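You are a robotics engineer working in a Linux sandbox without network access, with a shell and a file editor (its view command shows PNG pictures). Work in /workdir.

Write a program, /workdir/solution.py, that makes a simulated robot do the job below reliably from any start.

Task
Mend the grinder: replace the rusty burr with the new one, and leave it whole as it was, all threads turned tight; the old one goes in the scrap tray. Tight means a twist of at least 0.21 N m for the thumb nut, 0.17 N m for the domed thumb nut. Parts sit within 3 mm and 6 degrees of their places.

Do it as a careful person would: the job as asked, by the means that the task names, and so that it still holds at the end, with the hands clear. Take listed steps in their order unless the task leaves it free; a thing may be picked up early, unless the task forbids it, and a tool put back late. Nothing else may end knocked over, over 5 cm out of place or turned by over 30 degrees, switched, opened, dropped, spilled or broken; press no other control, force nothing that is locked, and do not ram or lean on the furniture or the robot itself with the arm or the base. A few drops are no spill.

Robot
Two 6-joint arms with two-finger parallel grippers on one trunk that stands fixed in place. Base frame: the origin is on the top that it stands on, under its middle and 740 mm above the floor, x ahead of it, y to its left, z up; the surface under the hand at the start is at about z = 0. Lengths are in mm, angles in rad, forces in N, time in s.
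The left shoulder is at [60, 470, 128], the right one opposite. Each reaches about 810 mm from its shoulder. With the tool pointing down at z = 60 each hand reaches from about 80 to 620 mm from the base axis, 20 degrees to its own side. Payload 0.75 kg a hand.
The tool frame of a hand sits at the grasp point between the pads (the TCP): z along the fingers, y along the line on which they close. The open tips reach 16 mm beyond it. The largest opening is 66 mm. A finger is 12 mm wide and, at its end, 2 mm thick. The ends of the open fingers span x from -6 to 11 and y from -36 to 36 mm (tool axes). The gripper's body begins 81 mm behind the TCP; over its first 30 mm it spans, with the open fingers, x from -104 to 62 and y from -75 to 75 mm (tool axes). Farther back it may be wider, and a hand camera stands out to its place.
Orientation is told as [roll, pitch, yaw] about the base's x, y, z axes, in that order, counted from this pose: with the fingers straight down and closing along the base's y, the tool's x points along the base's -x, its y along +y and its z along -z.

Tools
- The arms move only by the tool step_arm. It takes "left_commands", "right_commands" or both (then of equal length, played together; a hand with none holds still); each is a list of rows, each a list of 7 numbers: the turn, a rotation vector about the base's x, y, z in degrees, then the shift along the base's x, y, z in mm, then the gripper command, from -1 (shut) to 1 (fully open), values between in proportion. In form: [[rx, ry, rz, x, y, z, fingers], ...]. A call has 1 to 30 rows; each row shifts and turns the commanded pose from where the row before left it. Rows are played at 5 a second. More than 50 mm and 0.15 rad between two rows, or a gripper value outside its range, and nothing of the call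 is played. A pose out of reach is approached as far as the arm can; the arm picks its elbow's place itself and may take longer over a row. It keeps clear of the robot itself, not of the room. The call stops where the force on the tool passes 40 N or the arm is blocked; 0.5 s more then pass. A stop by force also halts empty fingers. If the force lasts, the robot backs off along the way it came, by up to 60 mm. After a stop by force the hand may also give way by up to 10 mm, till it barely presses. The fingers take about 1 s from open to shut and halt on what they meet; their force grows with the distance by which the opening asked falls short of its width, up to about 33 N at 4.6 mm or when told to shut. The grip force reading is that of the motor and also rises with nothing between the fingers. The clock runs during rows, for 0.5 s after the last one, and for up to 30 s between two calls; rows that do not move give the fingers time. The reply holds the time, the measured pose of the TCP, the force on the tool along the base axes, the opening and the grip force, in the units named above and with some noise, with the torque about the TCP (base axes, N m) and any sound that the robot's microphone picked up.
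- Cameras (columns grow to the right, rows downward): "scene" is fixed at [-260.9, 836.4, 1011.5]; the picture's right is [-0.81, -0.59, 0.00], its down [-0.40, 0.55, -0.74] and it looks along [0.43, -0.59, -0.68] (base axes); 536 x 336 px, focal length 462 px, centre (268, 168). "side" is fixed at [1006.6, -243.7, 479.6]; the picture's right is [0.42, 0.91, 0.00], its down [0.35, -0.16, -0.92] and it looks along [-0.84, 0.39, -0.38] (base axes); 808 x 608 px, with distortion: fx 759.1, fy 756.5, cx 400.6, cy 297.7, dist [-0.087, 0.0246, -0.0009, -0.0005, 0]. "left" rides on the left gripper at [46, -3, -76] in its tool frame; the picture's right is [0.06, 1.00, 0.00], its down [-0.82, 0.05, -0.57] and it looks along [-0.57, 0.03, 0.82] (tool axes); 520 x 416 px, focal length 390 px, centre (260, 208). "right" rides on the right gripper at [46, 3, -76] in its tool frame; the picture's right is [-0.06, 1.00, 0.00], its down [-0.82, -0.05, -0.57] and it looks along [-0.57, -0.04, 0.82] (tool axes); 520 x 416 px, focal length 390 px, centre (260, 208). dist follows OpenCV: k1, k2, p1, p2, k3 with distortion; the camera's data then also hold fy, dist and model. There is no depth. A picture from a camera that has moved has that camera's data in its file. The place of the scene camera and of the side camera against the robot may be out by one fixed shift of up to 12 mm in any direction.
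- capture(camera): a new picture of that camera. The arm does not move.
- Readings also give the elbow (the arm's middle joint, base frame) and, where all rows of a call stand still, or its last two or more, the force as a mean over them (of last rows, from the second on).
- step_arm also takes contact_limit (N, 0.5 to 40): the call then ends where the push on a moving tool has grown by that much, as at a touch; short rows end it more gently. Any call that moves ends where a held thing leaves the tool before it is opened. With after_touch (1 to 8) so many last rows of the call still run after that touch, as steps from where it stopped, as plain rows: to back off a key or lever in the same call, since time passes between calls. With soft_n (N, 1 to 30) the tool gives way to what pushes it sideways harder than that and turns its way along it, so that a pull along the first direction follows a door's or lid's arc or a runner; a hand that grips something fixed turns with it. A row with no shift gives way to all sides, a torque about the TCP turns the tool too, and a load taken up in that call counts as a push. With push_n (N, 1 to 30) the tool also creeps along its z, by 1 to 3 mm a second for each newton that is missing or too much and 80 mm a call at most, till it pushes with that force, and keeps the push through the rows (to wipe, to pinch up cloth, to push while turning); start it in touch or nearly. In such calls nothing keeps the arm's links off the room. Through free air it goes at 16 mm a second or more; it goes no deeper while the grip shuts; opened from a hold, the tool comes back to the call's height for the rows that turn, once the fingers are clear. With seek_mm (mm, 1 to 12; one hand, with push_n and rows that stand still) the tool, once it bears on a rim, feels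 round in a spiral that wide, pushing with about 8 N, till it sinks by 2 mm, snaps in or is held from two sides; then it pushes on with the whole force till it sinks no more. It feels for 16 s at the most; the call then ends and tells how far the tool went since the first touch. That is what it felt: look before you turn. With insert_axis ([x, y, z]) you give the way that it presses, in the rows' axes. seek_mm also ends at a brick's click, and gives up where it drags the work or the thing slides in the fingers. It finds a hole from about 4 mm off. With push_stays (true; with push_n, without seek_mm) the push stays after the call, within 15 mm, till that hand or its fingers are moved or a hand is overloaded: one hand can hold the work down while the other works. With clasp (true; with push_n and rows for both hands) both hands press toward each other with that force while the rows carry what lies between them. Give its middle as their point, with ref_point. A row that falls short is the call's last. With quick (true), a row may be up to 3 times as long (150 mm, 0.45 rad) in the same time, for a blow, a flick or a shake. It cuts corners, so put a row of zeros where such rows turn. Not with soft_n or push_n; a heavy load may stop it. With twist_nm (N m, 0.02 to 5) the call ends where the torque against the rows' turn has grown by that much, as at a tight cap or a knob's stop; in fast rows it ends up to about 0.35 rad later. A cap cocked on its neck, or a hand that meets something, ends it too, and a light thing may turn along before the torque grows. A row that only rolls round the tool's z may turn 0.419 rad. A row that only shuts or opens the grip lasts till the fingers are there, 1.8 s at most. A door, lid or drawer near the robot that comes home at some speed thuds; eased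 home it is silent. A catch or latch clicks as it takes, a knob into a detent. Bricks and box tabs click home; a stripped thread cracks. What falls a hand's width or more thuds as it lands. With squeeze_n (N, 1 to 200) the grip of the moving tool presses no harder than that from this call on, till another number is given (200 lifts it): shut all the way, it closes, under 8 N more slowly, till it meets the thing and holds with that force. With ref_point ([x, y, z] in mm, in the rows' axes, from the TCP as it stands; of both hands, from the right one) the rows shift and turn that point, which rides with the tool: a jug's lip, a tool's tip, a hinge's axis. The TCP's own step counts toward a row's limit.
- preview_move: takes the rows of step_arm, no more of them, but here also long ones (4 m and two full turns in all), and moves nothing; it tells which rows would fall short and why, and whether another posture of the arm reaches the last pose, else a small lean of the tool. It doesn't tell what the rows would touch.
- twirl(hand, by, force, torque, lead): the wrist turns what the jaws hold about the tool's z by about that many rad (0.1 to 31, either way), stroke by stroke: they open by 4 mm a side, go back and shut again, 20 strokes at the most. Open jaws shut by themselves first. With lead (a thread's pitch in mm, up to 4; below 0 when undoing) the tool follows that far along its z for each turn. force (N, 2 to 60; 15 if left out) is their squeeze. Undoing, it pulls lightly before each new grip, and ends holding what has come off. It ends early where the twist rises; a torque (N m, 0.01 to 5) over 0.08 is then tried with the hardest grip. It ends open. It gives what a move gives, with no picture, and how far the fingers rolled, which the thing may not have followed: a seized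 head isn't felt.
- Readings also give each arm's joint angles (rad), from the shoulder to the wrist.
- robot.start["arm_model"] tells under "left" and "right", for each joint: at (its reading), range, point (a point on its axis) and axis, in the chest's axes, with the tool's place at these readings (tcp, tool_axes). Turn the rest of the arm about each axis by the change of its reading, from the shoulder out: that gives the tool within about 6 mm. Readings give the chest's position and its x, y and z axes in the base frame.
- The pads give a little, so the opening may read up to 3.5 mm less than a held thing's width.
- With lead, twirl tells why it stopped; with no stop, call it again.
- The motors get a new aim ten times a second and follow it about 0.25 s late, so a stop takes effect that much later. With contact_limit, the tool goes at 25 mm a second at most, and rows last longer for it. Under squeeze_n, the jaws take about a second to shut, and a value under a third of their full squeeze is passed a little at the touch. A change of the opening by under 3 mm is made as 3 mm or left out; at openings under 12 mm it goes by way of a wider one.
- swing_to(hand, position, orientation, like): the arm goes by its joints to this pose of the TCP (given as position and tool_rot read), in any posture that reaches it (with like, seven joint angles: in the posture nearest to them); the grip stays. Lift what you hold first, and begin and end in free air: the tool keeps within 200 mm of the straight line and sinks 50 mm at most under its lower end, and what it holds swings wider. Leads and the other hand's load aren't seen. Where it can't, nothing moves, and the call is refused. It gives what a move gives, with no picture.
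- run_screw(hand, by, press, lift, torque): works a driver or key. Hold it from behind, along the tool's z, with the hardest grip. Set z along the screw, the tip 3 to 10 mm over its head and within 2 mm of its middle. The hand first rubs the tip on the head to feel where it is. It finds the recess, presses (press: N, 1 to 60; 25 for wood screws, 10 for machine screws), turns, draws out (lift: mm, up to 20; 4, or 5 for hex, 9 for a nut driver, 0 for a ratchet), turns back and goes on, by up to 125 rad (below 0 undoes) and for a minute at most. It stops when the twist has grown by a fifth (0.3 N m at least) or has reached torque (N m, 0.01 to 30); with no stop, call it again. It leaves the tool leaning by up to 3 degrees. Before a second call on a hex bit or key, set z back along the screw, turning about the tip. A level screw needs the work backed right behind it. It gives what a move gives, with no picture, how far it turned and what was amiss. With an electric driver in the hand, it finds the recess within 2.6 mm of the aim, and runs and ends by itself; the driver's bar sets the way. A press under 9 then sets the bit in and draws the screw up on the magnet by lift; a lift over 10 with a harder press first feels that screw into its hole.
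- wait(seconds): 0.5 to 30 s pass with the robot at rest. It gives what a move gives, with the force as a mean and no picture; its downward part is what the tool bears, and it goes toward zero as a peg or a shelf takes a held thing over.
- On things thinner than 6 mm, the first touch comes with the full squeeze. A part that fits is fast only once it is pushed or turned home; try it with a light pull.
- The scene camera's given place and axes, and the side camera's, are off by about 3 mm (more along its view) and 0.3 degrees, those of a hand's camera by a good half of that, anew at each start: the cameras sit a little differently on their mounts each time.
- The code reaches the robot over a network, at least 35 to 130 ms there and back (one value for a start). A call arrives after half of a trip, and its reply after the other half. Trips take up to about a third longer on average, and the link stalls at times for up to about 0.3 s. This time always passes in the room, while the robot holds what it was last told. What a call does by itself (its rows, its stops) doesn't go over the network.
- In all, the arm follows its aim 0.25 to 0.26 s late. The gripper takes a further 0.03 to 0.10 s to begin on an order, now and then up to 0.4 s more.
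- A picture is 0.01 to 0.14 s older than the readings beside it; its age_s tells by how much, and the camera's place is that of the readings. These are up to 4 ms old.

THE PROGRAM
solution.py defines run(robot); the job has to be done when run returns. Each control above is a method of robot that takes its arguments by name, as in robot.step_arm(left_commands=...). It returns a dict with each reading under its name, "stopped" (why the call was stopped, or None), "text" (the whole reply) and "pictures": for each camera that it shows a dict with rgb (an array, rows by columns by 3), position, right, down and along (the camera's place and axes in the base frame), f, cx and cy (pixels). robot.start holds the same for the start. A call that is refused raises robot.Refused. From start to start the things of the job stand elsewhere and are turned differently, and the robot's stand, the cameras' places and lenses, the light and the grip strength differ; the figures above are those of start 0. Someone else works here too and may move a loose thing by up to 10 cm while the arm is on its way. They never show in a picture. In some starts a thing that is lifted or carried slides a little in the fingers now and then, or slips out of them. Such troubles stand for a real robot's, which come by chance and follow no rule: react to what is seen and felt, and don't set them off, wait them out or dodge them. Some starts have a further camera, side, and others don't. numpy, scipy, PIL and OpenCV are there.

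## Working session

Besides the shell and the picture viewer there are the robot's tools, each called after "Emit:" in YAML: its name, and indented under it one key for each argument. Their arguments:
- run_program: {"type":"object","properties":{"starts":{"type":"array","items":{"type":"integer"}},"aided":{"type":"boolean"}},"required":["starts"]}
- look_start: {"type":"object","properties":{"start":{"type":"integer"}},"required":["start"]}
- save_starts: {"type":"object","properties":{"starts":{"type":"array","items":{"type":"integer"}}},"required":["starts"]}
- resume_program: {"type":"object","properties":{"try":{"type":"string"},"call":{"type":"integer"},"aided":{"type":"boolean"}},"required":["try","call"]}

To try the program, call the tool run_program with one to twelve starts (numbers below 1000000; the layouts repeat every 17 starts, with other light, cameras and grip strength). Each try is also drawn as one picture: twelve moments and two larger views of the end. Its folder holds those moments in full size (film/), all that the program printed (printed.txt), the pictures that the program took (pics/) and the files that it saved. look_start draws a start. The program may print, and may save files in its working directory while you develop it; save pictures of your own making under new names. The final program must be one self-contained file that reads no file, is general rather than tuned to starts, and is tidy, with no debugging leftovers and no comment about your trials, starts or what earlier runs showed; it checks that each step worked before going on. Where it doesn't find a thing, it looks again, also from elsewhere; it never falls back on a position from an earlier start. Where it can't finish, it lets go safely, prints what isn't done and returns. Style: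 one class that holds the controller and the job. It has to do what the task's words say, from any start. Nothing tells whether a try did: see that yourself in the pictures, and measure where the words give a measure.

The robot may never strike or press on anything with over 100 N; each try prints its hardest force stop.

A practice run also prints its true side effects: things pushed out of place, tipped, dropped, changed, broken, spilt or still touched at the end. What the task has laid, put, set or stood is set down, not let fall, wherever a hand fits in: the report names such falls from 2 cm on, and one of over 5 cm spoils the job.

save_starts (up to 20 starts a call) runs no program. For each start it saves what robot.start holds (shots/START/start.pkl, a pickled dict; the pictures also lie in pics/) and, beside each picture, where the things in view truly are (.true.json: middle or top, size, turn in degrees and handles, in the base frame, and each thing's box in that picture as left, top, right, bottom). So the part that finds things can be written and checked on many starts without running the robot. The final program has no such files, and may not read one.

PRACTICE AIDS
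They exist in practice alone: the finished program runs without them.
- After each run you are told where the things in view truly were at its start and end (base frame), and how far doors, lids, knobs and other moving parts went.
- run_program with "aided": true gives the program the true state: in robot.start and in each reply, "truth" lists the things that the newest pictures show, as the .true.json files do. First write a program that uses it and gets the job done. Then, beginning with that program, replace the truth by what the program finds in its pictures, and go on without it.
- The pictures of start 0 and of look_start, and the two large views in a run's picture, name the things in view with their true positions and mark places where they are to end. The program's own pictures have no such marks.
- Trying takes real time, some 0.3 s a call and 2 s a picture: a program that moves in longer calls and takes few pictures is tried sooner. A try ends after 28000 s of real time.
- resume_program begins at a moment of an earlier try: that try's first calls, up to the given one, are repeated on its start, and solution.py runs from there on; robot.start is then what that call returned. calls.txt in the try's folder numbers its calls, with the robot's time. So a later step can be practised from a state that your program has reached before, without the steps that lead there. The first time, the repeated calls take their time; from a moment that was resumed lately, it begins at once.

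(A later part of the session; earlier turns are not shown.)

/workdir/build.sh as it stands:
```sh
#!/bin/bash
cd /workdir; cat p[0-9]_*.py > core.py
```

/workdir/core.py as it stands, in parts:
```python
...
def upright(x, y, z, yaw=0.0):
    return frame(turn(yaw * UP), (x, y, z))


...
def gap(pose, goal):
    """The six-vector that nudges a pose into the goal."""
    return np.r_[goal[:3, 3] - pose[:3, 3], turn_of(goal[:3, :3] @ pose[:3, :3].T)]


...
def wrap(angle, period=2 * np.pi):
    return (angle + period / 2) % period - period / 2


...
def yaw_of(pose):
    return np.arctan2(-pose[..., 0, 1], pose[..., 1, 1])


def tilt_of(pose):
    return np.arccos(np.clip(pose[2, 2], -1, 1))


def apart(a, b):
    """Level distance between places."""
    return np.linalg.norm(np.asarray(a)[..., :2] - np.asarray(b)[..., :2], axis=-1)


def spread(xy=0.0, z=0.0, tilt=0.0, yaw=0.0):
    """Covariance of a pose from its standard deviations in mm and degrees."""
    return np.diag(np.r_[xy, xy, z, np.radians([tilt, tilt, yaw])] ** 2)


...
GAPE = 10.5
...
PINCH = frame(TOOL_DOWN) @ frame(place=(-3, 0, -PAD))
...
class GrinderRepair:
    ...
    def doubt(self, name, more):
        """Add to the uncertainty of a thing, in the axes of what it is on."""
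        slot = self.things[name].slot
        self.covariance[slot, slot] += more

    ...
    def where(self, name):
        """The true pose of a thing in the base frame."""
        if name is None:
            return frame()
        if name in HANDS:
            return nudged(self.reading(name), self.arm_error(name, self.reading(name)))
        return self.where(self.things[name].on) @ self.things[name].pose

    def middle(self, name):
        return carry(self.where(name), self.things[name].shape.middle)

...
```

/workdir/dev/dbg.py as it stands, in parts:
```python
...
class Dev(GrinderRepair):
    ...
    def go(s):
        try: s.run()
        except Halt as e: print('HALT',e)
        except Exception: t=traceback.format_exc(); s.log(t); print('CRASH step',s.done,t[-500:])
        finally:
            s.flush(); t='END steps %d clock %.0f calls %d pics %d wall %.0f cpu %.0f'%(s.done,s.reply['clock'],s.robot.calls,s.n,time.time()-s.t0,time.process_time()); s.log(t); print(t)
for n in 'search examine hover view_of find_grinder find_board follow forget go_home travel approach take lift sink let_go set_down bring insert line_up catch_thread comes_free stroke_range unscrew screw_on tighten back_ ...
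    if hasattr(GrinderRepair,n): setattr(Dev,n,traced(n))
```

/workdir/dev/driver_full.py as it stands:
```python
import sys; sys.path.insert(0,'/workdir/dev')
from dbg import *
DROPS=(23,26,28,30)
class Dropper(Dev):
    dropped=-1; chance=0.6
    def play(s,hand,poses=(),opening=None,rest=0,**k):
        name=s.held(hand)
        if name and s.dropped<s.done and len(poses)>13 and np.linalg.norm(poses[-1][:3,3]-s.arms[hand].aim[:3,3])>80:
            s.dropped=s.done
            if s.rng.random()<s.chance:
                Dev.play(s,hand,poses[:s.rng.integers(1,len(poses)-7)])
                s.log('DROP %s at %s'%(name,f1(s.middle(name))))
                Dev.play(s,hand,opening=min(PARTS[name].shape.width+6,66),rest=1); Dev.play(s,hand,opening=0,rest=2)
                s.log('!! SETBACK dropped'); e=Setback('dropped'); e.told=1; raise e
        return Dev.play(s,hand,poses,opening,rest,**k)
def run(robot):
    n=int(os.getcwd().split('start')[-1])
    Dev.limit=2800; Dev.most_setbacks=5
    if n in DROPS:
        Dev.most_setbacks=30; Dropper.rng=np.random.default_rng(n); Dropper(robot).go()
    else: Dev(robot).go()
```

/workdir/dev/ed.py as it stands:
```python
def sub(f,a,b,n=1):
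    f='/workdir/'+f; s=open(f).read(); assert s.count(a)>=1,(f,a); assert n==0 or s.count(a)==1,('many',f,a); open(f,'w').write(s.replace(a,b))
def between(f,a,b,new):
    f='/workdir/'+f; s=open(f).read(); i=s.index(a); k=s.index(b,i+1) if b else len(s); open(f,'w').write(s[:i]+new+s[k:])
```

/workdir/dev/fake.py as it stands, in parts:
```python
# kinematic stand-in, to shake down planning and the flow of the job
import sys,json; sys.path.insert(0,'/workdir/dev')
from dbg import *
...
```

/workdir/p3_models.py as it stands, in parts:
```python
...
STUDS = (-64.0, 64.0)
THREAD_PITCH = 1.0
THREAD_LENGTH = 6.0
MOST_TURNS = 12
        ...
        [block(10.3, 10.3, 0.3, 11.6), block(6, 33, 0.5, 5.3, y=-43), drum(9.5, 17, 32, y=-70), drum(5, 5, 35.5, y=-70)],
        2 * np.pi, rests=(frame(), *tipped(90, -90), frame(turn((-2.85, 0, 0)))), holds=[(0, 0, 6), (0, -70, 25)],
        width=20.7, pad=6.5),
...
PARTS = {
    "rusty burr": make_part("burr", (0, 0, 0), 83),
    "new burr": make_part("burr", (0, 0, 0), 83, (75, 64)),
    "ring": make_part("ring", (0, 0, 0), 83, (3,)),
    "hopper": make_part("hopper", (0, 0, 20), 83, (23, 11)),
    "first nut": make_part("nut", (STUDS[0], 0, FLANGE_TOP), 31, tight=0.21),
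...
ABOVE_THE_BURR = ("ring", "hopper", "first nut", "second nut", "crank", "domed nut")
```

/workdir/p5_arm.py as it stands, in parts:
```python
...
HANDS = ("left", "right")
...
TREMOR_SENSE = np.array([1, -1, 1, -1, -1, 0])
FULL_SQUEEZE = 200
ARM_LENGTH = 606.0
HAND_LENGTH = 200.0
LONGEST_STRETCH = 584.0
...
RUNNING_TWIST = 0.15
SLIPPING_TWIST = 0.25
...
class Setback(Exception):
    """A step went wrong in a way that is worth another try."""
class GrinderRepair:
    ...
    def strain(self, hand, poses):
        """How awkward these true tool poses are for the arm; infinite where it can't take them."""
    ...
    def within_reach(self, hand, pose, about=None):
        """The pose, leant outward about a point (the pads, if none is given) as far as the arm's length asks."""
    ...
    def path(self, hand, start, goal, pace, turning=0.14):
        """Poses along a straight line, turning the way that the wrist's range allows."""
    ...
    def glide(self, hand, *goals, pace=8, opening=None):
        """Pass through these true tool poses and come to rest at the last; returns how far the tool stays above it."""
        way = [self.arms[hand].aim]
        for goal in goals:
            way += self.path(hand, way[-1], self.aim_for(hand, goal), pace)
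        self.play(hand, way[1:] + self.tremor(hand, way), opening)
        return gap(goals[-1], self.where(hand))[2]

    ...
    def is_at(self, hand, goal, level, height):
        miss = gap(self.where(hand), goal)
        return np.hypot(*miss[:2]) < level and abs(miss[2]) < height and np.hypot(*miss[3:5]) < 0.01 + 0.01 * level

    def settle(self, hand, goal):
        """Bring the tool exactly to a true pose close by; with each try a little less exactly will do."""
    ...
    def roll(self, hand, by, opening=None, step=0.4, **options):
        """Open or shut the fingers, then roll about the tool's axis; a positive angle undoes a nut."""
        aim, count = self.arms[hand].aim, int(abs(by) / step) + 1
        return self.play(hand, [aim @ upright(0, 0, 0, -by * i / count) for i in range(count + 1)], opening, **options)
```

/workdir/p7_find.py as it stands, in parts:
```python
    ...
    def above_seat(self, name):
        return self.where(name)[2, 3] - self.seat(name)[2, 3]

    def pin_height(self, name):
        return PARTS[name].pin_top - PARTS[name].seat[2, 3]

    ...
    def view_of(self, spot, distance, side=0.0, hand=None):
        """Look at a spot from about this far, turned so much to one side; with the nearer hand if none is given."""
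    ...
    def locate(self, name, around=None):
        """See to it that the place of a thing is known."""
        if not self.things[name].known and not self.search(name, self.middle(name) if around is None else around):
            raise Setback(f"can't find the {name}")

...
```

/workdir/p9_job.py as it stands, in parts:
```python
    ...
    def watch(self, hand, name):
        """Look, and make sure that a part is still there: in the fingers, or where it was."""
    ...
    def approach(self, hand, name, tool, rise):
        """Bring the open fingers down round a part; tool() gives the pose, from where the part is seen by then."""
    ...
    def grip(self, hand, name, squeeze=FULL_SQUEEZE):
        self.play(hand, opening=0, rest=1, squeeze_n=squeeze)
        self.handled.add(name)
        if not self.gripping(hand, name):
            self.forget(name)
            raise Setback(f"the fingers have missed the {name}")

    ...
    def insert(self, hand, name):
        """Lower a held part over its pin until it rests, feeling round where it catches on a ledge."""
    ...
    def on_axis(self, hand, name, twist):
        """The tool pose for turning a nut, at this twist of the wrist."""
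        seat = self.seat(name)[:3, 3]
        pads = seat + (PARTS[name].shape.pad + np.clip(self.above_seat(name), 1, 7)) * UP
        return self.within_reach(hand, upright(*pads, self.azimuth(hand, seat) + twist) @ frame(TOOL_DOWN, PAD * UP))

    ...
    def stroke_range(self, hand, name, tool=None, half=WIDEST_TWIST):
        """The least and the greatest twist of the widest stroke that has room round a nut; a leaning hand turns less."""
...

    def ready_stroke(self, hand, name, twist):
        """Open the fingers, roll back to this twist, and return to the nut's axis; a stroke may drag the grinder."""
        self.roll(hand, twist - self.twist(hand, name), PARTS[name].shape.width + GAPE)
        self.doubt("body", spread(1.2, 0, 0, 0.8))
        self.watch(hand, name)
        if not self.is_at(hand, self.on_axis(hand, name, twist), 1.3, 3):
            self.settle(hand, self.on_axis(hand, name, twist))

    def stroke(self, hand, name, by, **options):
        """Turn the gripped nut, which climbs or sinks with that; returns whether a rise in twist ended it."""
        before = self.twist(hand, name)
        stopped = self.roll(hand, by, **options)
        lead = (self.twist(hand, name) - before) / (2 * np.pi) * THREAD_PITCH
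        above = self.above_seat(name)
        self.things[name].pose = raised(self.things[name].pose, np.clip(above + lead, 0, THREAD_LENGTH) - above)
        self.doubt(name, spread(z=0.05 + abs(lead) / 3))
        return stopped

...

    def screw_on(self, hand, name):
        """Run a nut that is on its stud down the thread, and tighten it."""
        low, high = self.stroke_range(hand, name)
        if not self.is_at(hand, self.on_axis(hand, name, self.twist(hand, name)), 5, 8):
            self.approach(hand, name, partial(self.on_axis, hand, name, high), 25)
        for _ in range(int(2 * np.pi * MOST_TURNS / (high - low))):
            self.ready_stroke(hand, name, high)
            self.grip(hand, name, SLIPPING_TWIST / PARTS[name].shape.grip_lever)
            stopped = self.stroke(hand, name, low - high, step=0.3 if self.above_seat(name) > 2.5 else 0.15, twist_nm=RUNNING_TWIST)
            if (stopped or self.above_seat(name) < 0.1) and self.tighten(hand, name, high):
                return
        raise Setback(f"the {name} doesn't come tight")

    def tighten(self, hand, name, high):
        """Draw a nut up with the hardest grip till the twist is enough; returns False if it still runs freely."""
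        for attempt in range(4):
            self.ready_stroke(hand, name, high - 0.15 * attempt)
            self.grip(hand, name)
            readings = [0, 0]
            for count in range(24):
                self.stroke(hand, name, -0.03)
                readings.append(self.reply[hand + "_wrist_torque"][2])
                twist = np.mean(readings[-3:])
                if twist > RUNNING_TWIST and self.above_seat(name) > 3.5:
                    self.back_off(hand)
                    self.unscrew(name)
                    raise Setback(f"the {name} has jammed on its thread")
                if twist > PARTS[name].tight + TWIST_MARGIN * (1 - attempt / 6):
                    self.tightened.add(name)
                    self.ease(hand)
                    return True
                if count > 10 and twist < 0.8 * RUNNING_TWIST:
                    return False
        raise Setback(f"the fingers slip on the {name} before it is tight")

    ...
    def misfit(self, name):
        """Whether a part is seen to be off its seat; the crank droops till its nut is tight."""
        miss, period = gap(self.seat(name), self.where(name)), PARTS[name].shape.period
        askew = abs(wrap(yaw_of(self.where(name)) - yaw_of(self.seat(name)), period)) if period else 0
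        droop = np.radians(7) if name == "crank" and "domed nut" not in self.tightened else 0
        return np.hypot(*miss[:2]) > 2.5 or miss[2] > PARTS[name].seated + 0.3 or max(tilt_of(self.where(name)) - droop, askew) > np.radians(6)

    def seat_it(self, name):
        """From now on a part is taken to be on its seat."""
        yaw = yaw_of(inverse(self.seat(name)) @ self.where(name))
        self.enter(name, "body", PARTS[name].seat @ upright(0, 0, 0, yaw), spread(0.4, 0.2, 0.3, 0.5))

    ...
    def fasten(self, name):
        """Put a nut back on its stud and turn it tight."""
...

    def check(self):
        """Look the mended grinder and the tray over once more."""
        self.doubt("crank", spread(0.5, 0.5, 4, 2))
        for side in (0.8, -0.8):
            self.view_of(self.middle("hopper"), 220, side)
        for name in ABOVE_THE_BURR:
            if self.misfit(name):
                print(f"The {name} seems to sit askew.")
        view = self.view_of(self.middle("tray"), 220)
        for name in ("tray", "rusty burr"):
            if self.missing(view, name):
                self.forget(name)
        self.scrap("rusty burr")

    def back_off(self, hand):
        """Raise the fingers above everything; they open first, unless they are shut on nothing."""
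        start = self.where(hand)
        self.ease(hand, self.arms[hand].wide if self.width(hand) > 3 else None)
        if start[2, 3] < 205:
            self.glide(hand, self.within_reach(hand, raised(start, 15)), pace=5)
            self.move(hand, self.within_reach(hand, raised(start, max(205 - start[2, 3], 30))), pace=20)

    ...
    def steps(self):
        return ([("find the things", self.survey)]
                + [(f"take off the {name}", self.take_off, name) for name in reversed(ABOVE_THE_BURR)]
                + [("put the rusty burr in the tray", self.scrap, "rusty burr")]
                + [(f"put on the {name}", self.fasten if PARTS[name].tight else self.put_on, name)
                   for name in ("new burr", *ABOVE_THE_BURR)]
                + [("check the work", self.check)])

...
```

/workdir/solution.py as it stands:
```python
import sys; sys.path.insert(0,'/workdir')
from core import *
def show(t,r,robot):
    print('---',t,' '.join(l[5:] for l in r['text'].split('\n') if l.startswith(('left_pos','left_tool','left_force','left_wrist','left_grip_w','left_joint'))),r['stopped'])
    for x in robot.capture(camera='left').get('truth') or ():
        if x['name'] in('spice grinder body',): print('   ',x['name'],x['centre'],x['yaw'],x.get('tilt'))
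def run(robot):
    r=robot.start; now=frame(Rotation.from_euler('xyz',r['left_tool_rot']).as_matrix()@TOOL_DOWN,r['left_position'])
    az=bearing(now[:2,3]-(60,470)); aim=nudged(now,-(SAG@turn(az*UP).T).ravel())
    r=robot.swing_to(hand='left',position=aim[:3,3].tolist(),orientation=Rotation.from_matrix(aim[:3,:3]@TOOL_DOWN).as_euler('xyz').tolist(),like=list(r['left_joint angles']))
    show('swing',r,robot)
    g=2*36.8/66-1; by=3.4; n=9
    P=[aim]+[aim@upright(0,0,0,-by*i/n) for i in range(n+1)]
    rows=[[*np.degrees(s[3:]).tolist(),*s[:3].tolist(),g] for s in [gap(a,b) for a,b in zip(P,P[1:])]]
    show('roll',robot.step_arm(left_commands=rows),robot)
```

```bash
cd /workdir; cat > /tmp/e4.py <<'E'
import sys; sys.path.insert(0,'/workdir/dev')
from ed import *
sub('p3_models.py',"THREAD_PITCH = 1.0\n","KNOB = (0, -70, 25)\nTHREAD_PITCH = 1.0\n")
sub('p3_models.py',"holds=[(0, 0, 6), (0, -70, 25)]","holds=[(0, 0, 6), KNOB]")
sub('p7_find.py','''    def pin_height(self, name):''','''    def askew(self, name):
        """How far a part is turned from its seat."""
        period = PARTS[name].shape.period
        return wrap(yaw_of(self.where(name)) - yaw_of(self.seat(name)), period) if period else 0

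    def pin_height(self, name):''')
between('p9_job.py','    def ready_stroke(','    def stroke(','''    def ready_stroke(self, hand, name, twist=None):
        """Open the fingers, roll back if a twist is given, and return to the nut's axis; a stroke may drag the grinder."""
        twist = self.twist(hand, name) if twist is None else twist
        tool = partial(self.on_axis, hand, name, twist)
        self.roll(hand, twist - self.twist(hand, name), PARTS[name].shape.width + GAPE)
        self.doubt("body", spread(1.2, 0, 0, 0.8))
        self.watch(hand, name)
        if apart(self.where(hand)[:3, 3], tool()[:3, 3]) > 7:
            self.back_off(hand)
            self.approach(hand, name, tool, 25)
        elif not self.is_at(hand, tool(), 1.3, 3):
            self.settle(hand, tool())

''')
between('p9_job.py','    def screw_on(','    def tighten(','''    def screw_on(self, hand, name):
        """Run a nut that is on its stud down the thread, and tighten it."""
        (low, high), stopped = self.stroke_range(hand, name), False
        if self.is_at(hand, self.on_axis(hand, name, self.twist(hand, name)), 5, 8):
            self.ready_stroke(hand, name)
        else:
            self.approach(hand, name, partial(self.on_axis, hand, name, high), 25)
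        for _ in range(int(2 * np.pi * MOST_TURNS / (high - low))):
            if (stopped or self.above_seat(name) < 0.1) and self.tighten(hand, name, high):
                return
            self.ready_stroke(hand, name, high)
            self.grip(hand, name, SLIPPING_TWIST / PARTS[name].shape.grip_lever)
            stopped = self.stroke(hand, name, low - high, step=0.3 if self.above_seat(name) > 2.5 else 0.15, twist_nm=RUNNING_TWIST)
            if stopped:
                # A stop leaves the aim off the axis, where a roll could catch on the hopper.
                self.ready_stroke(hand, name)
        raise Setback(f"the {name} doesn't come tight")

''')
between('p9_job.py','''        miss, period = gap(self.seat(name)''','    def seat_it(','''        miss = gap(self.seat(name), self.where(name))
        droop = np.radians(7) if name == "crank" and "domed nut" not in self.tightened else 0
        turned = max(tilt_of(self.where(name)) - droop, abs(self.askew(name)))
        return np.hypot(*miss[:2]) > 2.5 or miss[2] > PARTS[name].seated + 0.3 or turned > np.radians(6)

''')
between('p9_job.py','    def check(self):','        for name in ABOVE_THE_BURR:','''    def turn_back_crank(self):
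        """Take the crank by its knob and lead it round to its place; the arm yields, so it is aimed beyond that."""
        def tool(hand, spin, crank):
            return self.within_reach(hand, crank @ upright(*KNOB, spin) @ PINCH)

        hand, spin = min(product(HANDS, (-np.pi / 2, np.pi / 2)), key=lambda way: self.strain(way[0], tool(*way, self.seat("crank"))))
        self.approach(hand, "crank", lambda: tool(hand, spin, self.where("crank")), 20)
        self.grip(hand, "crank", LIGHT_SQUEEZE)
        seat, angle = self.seat("crank"), self.askew("crank")
        for _ in range(4):
            miss = PARTS["crank"].ahead - self.askew("crank")
            if abs(miss) < np.radians(1):
                break
            angle = np.clip(angle + miss, -CRANK_PLAY, CRANK_PLAY)
            self.glide(hand, tool(hand, spin, seat @ upright(0, 0, 0, angle)))
            self.doubt("crank", spread(0.3, 0.1, 0.3, 3))
            self.doubt("body", spread(1, 0, 0, 1))
            self.watch(hand, "crank")
        self.back_off(hand)

    def square_crank(self):
        """The domed nut drags the crank round within the play of its square: turn it back, and tighten the nut anew."""
        for last in (False, False, True):
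            self.fasten("domed nut")
            self.locate("crank")
            self.doubt("crank", spread(0.5, 0.5, 4, 4))
            for side in (0.8, -0.8):
                self.view_of(self.middle("hopper"), 220, side)
            if last or abs(self.askew("crank")) < np.radians(3.5):
                return
            self.tightened.discard("domed nut")
            self.turn_back_crank()

    def check(self):
        """Go over the seats of the parts, and look into the tray once more."""
''')
sub('p9_job.py','''+ [("check the work", self.check)])''','''+ [("square up the crank", self.square_crank), ("check the work", self.check)])''')
sub('p5_arm.py',"FULL_SQUEEZE = 200\n","FULL_SQUEEZE = 200\nLIGHT_SQUEEZE = 12\n")
sub('p3_models.py',"THREAD_PITCH = 1.0\n","CRANK_PLAY = np.radians(9)\nTHREAD_PITCH = 1.0\n")
sub('dev/dbg.py',"screw_on tighten","screw_on turn_back_crank tighten")
E
python3 /tmp/e4.py; ./build.sh; cat > dev/driver_crank.py <<'E'
import sys; sys.path.insert(0,'/workdir/dev')
from dbg import *
class X(Dev):
    def tell(s,t):
        T={t['name']:t for t in s.robot.truth}; b=T['spice grinder body']['yaw'] if 'spice grinder body' in T else np.nan
        g=lambda n: T[n]['yaw']-b if n in T else np.nan
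        print('%.0f'%s.reply['clock'],t,'body',b,'crank',g('grinder crank'),'dome',g('domed thumb nut'),'est %.1f'%np.degrees(s.askew('crank')))
    def spoil(s):
        s.handled.update(PARTS); PARTS['crank'].ahead=np.radians(-5); core.CRANK_PLAY=np.radians(14)
        s.turn_back_crank(); PARTS['crank'].ahead=np.radians(2.5); core.CRANK_PLAY=np.radians(9)
    def turn_back_crank(s):
        s.tell('before'); Dev.turn_back_crank(s); s.tell('turned')
    def steps(s): return [('find',s.survey),('spoil',s.spoil),('square',s.square_crank),('tell',s.tell,'end')]
def run(robot): X(robot).go()
E
cp dev/driver_crank.py solution.py; python3 dev/fake.py 3 | tail -4
```

```text
--- 3
The grinder is mended.
END steps 19 clock 1541 calls 621 pics 0 wall 30 cpu 30
looks 269 hits 83 ik 0
```

Emit:
run_program:
  starts: [38,43,47,2024]
  aided: true

```text
start 38: the program ran to its end; ended at 352 s after 148 calls; force stops 0; side effects: none; picture: runs/026_start38/film.png
truly, at the start (base frame, mm): spice grinder body middle [366.0, 54.0, 92.0], turned -76.0 degrees; new burr middle [250.0, 315.0, 25.0], turned 59.0 degrees; grinding ring middle [366.0, 54.0, 100.0], turned -76.0 degrees; grinder hopper middle [366.0, 54.0, 130.0], turned -76.0 degrees; grinder crank middle [331.0, 45.0, 172.0], turned -76.0 degrees; thumb nut middle [350.0, 116.0, 122.0], turned -76.0 degrees; thumb nut middle [381.0, -9.0, 122.0], turned -76.0 degrees; domed thumb nut middle [366.0, 54.0, 176.0], turned -76.0 degrees; rusty burr middle [366.0, 54.0, 103.0], turned -76.0 degrees; sumac scrap top [319.0, -177.0, 16.0], turned -91.0 degrees; scrap tray middle [319.0, -177.0, 22.0], turned -91.0 degrees; grey work board middle [322.0, 73.0, 10.0], turned -91.0 degrees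; leaflet middle [605.0, 95.0, 133.0], turned -90.0 degrees
truly, at the end (base frame, mm): spice grinder body middle [364.0, 52.0, 92.0], turned -76.0 degrees; new burr middle [250.0, 315.0, 25.0], turned 59.0 degrees; grinding ring middle [364.0, 52.0, 100.0], turned -76.0 degrees; grinder hopper middle [364.0, 52.0, 130.0], turned -76.0 degrees; grinder crank middle [331.0, 42.0, 172.0], turned -73.0 degrees; thumb nut middle [348.0, 114.0, 122.0], turned -75.0 degrees; thumb nut middle [380.0, -10.0, 122.0], turned -75.0 degrees; domed thumb nut middle [364.0, 52.0, 176.0], turned -75.0 degrees; rusty burr middle [364.0, 52.0, 103.0], turned -76.0 degrees; sumac scrap top [319.0, -177.0, 16.0], turned -91.0 degrees; red t-shirt middle [361.0, 608.0, 38.0], its own corners (two of the hem, then the upper outer ends) [[361.0, 534.0, 1.0], [347.0, 607.0, 1.0], [454.0, 661.0, 1.0], [276.0, 558.0, 1.0]], the middle of its top edge [370.0, 687.0, 7.0], 19% lying open; scrap tray middle [319.0, -177.0, 22.0], turned -91.0 degrees
147 before body -76.0 crank 0.0 dome 0.0 est -0.0
184 turned body -76.0 crank -7.0 dome -5.0 est -5.9
244 before body -76.0 crank -7.0 dome -8.0 est -6.3
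283 turned body -75.0 crank 2.0 dome 0.0 est 2.9
346 end body -76.0 crank 3.0 dome 1.0 est 2.3
The grinder is mended.
END steps 6 clock 352 calls 148 pics 47 wall 438 cpu 33

start 43: the program ran to its end; ended at 325 s after 140 calls; force stops 0; side effects: none; picture: runs/026_start43/film.png
truly, at the start (base frame, mm): spice grinder body middle [298.0, 31.0, 92.0], turned -51.0 degrees; new burr middle [196.0, 327.0, 25.0], turned 6.0 degrees; grinding ring middle [298.0, 31.0, 100.0], turned -51.0 degrees; grinder hopper middle [298.0, 31.0, 130.0], turned -51.0 degrees; grinder crank middle [271.0, 9.0, 172.0], turned -51.0 degrees; thumb nut middle [258.0, 80.0, 122.0], turned -51.0 degrees; thumb nut middle [339.0, -19.0, 122.0], turned -51.0 degrees; domed thumb nut middle [298.0, 31.0, 176.0], turned -50.0 degrees; rusty burr middle [298.0, 31.0, 103.0], turned -51.0 degrees; sumac scrap top [335.0, -170.0, 16.0], turned -90.0 degrees; scrap tray middle [335.0, -170.0, 22.0], turned -90.0 degrees; grey work board middle [335.0, 80.0, 10.0], turned -90.0 degrees; leaflet middle [607.0, 105.0, 133.0], turned -90.0 degrees
truly, at the end (base frame, mm): spice grinder body middle [298.0, 31.0, 92.0], turned -51.0 degrees; new burr middle [196.0, 327.0, 25.0], turned 6.0 degrees; grinding ring middle [298.0, 31.0, 100.0], turned -51.0 degrees; grinder hopper middle [298.0, 31.0, 130.0], turned -51.0 degrees; grinder crank middle [272.0, 8.0, 172.0], turned -49.0 degrees; thumb nut middle [258.0, 81.0, 122.0], turned -51.0 degrees; thumb nut middle [339.0, -19.0, 122.0], turned -51.0 degrees; domed thumb nut middle [298.0, 31.0, 176.0], turned -47.0 degrees; rusty burr middle [298.0, 31.0, 103.0], turned -51.0 degrees; sumac scrap top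 [335.0, -170.0, 16.0], turned -90.0 degrees; red t-shirt middle [361.0, 608.0, 38.0], its own corners (two of the hem, then the upper outer ends) [[361.0, 534.0, 1.0], [347.0, 607.0, 1.0], [454.0, 661.0, 1.0], [276.0, 558.0, 1.0]], the middle of its top edge [370.0, 687.0, 7.0], 19% lying open; scrap tray middle [335.0, -170.0, 22.0], turned -90.0 degrees
136 before body -51.0 crank 0.0 dome 1.0 est -0.0
172 turned body -51.0 crank -6.0 dome -3.0 est -4.9
227 before body -51.0 crank -6.0 dome -3.0 est -5.9
268 turned body -51.0 crank 2.0 dome 5.0 est 2.1
319 end body -51.0 crank 2.0 dome 4.0 est 1.3
The grinder is mended.
END steps 6 clock 325 calls 140 pics 48 wall 406 cpu 34

start 47: the program ran to its end; ended at 304 s after 140 calls; force stops 0; side effects: none; picture: runs/026_start47/film.png
truly, at the start (base frame, mm): spice grinder body middle [370.0, 167.0, 92.0], turned -99.0 degrees; new burr middle [218.0, 253.0, 25.0], turned 37.0 degrees; grinding ring middle [370.0, 167.0, 100.0], turned -99.0 degrees; grinder hopper middle [370.0, 167.0, 130.0], turned -99.0 degrees; grinder crank middle [335.0, 172.0, 172.0], turned -99.0 degrees; thumb nut middle [380.0, 230.0, 122.0], turned -99.0 degrees; thumb nut middle [360.0, 103.0, 122.0], turned -99.0 degrees; domed thumb nut middle [370.0, 167.0, 176.0], turned -99.0 degrees; rusty burr middle [370.0, 167.0, 103.0], turned -99.0 degrees; sumac scrap top [315.0, -250.0, 16.0], turned -92.0 degrees; grey work board middle [323.0, 0.0, 10.0], turned -92.0 degrees; scrap tray middle [315.0, -250.0, 22.0], turned -92.0 degrees; leaflet middle [605.0, 95.0, 133.0], turned -90.0 degrees
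truly, at the end (base frame, mm): spice grinder body middle [369.0, 166.0, 92.0], turned -98.0 degrees; new burr middle [218.0, 253.0, 25.0], turned 37.0 degrees; grinding ring middle [369.0, 166.0, 100.0], turned -98.0 degrees; grinder hopper middle [369.0, 166.0, 130.0], turned -98.0 degrees; grinder crank middle [334.0, 170.0, 172.0], turned -96.0 degrees; thumb nut middle [378.0, 229.0, 122.0], turned -98.0 degrees; thumb nut middle [360.0, 103.0, 122.0], turned -98.0 degrees; domed thumb nut middle [369.0, 166.0, 176.0], turned -96.0 degrees; rusty burr middle [369.0, 166.0, 103.0], turned -98.0 degrees; sumac scrap top [315.0, -250.0, 16.0], turned -92.0 degrees; red t-shirt middle [360.0, 608.0, 38.0], its own corners (two of the hem, then the upper outer ends) [[361.0, 534.0, 1.0], [347.0, 607.0, 1.0], [454.0, 661.0, 1.0], [276.0, 558.0, 1.0]], the middle of its top edge [370.0, 687.0, 7.0], 19% lying open; scrap tray middle [315.0, -250.0, 22.0], turned -92.0 degrees
146 before body -99.0 crank 0.0 dome 0.0 est 0.1
180 turned body -99.0 crank -5.0 dome -3.0 est -5.3
224 before body -99.0 crank -5.0 dome -4.0 est -5.6
255 turned body -98.0 crank 2.0 dome 3.0 est 2.2
299 end body -98.0 crank 2.0 dome 2.0 est 2.2
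The grinder is mended.
END steps 6 clock 304 calls 140 pics 49 wall 410 cpu 41

start 2024: the program ran to its end; ended at 340 s after 151 calls; force stops 0; side effects: none; picture: runs/026_start2024/film.png
truly, at the start (base frame, mm): spice grinder body middle [397.0, 36.0, 92.0], turned -82.0 degrees; new burr middle [211.0, 161.0, 25.0], turned 47.0 degrees; grinding ring middle [397.0, 36.0, 100.0], turned -82.0 degrees; grinder hopper middle [397.0, 36.0, 130.0], turned -82.0 degrees; grinder crank middle [362.0, 31.0, 172.0], turned -82.0 degrees; thumb nut middle [389.0, 99.0, 122.0], turned -82.0 degrees; thumb nut middle [405.0, -28.0, 122.0], turned -82.0 degrees; domed thumb nut middle [397.0, 36.0, 176.0], turned -82.0 degrees; rusty burr middle [397.0, 36.0, 103.0], turned -82.0 degrees; sumac scrap top [335.0, -170.0, 16.0], turned -90.0 degrees; scrap tray middle [335.0, -170.0, 22.0], turned -90.0 degrees; grey work board middle [335.0, 80.0, 10.0], turned -90.0 degrees; leaflet middle [605.0, 95.0, 133.0], turned -90.0 degrees
truly, at the end (base frame, mm): spice grinder body middle [394.0, 34.0, 92.0], turned -81.0 degrees; new burr middle [211.0, 161.0, 25.0], turned 47.0 degrees; grinding ring middle [394.0, 34.0, 100.0], turned -81.0 degrees; grinder hopper middle [394.0, 34.0, 130.0], turned -81.0 degrees; grinder crank middle [360.0, 26.0, 172.0], turned -78.0 degrees; thumb nut middle [384.0, 97.0, 122.0], turned -81.0 degrees; thumb nut middle [405.0, -30.0, 122.0], turned -81.0 degrees; domed thumb nut middle [394.0, 34.0, 176.0], turned -78.0 degrees; rusty burr middle [394.0, 34.0, 103.0], turned -81.0 degrees; sumac scrap top [335.0, -170.0, 16.0], turned -90.0 degrees; red t-shirt middle [361.0, 608.0, 38.0], its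 own corners (two of the hem, then the upper outer ends) [[361.0, 534.0, 1.0], [347.0, 607.0, 1.0], [454.0, 661.0, 1.0], [276.0, 558.0, 1.0]], the middle of its top edge [370.0, 687.0, 7.0], 19% lying open; scrap tray middle [335.0, -170.0, 22.0], turned -90.0 degrees
149 before body -82.0 crank 0.0 dome 0.0 est -0.0
193 turned body -83.0 crank -4.0 dome -3.0 est -4.6
234 before body -83.0 crank -4.0 dome -3.0 est -4.8
280 turned body -81.0 crank 3.0 dome 4.0 est 3.0
334 end body -81.0 crank 3.0 dome 3.0 est 2.7
The grinder is mended.
END steps 6 clock 340 calls 151 pics 52 wall 434 cpu 35
```

```bash
cd /workdir; for r in 38 43 47 2024; do echo == $r; awk '/> tighten/{f=1;printf "\n"} /> back_off/{f=0} f&&/ \. /{for(i=1;i<=NF;i++) if($i~/^T-?[0-9]/) printf "%s ",$i}' runs/026_start$r/log.txt; echo; done; for r in 0 3 7; do echo == 019 $r; awk '/> tighten/{f=1;printf "\n"} /> back_off/{f=0} f&&/ \. /{for(i=1;i<=NF;i++) if($i~/^T-?[0-9]/) printf "%s ",$i}' runs/019_start$r/log.txt; echo; done
```

```text
== 38

T0.00 T0.08 T0.30 T0.37 T0.34 T0.03 
T-0.01 T0.00 T0.25 T0.21 T0.24 T0.22 T0.28 T0.22 T0.28 T0.01 
== 43

T0.01 T0.02 T0.42 T0.46 T0.07 
T-0.01 T0.02 T0.33 T0.33 T0.32 T-0.01 
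== 47

T-0.02 T0.04 T0.23 T0.27 T0.22 T0.26 T0.22 T0.28 T0.00 
T0.01 T0.00 T0.27 T0.32 T0.43 T0.04 
== 2024

T0.01 T-0.05 T0.26 T0.30 T0.28 T0.09 
T-0.04 T0.00 T0.01 T0.02 T0.30 T0.29 T0.33 T-0.03 
== 019 0

T0.01 T-0.07 T0.32 T0.34 T0.40 T-0.01 
T0.02 T0.03 T0.03 T0.01 T0.01 T-0.02 T0.34 T0.47 T0.41 T-0.01 
T0.03 T-0.03 T0.05 T0.23 T0.27 T0.33 T0.01 
== 019 3

T-0.01 T-0.07 T0.12 T0.11 T0.11 T0.18 T0.17 T0.20 T0.24 T0.25 T0.30 T0.33 T0.02 
T0.02 T0.01 T0.10 T0.06 T0.06 T0.05 T0.07 T0.08 T0.07 T0.09 T0.10 T0.10 T0.10 T0.11 T0.02 T-0.01 T0.13 
T-0.04 T-0.02 T0.06 T-0.03 T0.23 T0.30 T0.37 T0.06 
T-0.01 T0.00 T-0.04 T-0.03 T-0.01 T0.32 T0.30 T0.36 T0.01 
== 019 7

T-0.04 T-0.01 T0.02 T-0.02 T0.02 T0.02 T0.04 T-0.02 T0.05 T0.06 T0.07 T0.05 T0.06 T0.03 T0.09 T0.06 T0.00 T0.06 T0.24 
T-0.10 T-0.05 T0.01 T0.11 T0.16 T0.27 T0.33 T0.41 T0.16 
T0.00 T-0.01 T0.33 T0.39 T0.46 T0.02 
T-0.03 T0.00 T0.36 T0.40 T-0.13 
```

```bash
cd /workdir; cat > /tmp/e5.py <<'E'
import sys; sys.path.insert(0,'/workdir/dev')
from ed import *
sub('p9_job.py','''            miss = PARTS["crank"].ahead - self.askew("crank")
            if abs(miss) < np.radians(1):
                break
            angle = np.clip(angle + miss, -CRANK_PLAY, CRANK_PLAY)
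''','''            if abs(self.askew("crank")) < np.radians(1):
                break
            angle = np.clip(angle - self.askew("crank"), -CRANK_PLAY, CRANK_PLAY)
''')
E
python3 /tmp/e5.py; ./build.sh; cp dev/driver_full.py solution.py
```

```text
(no output)
```

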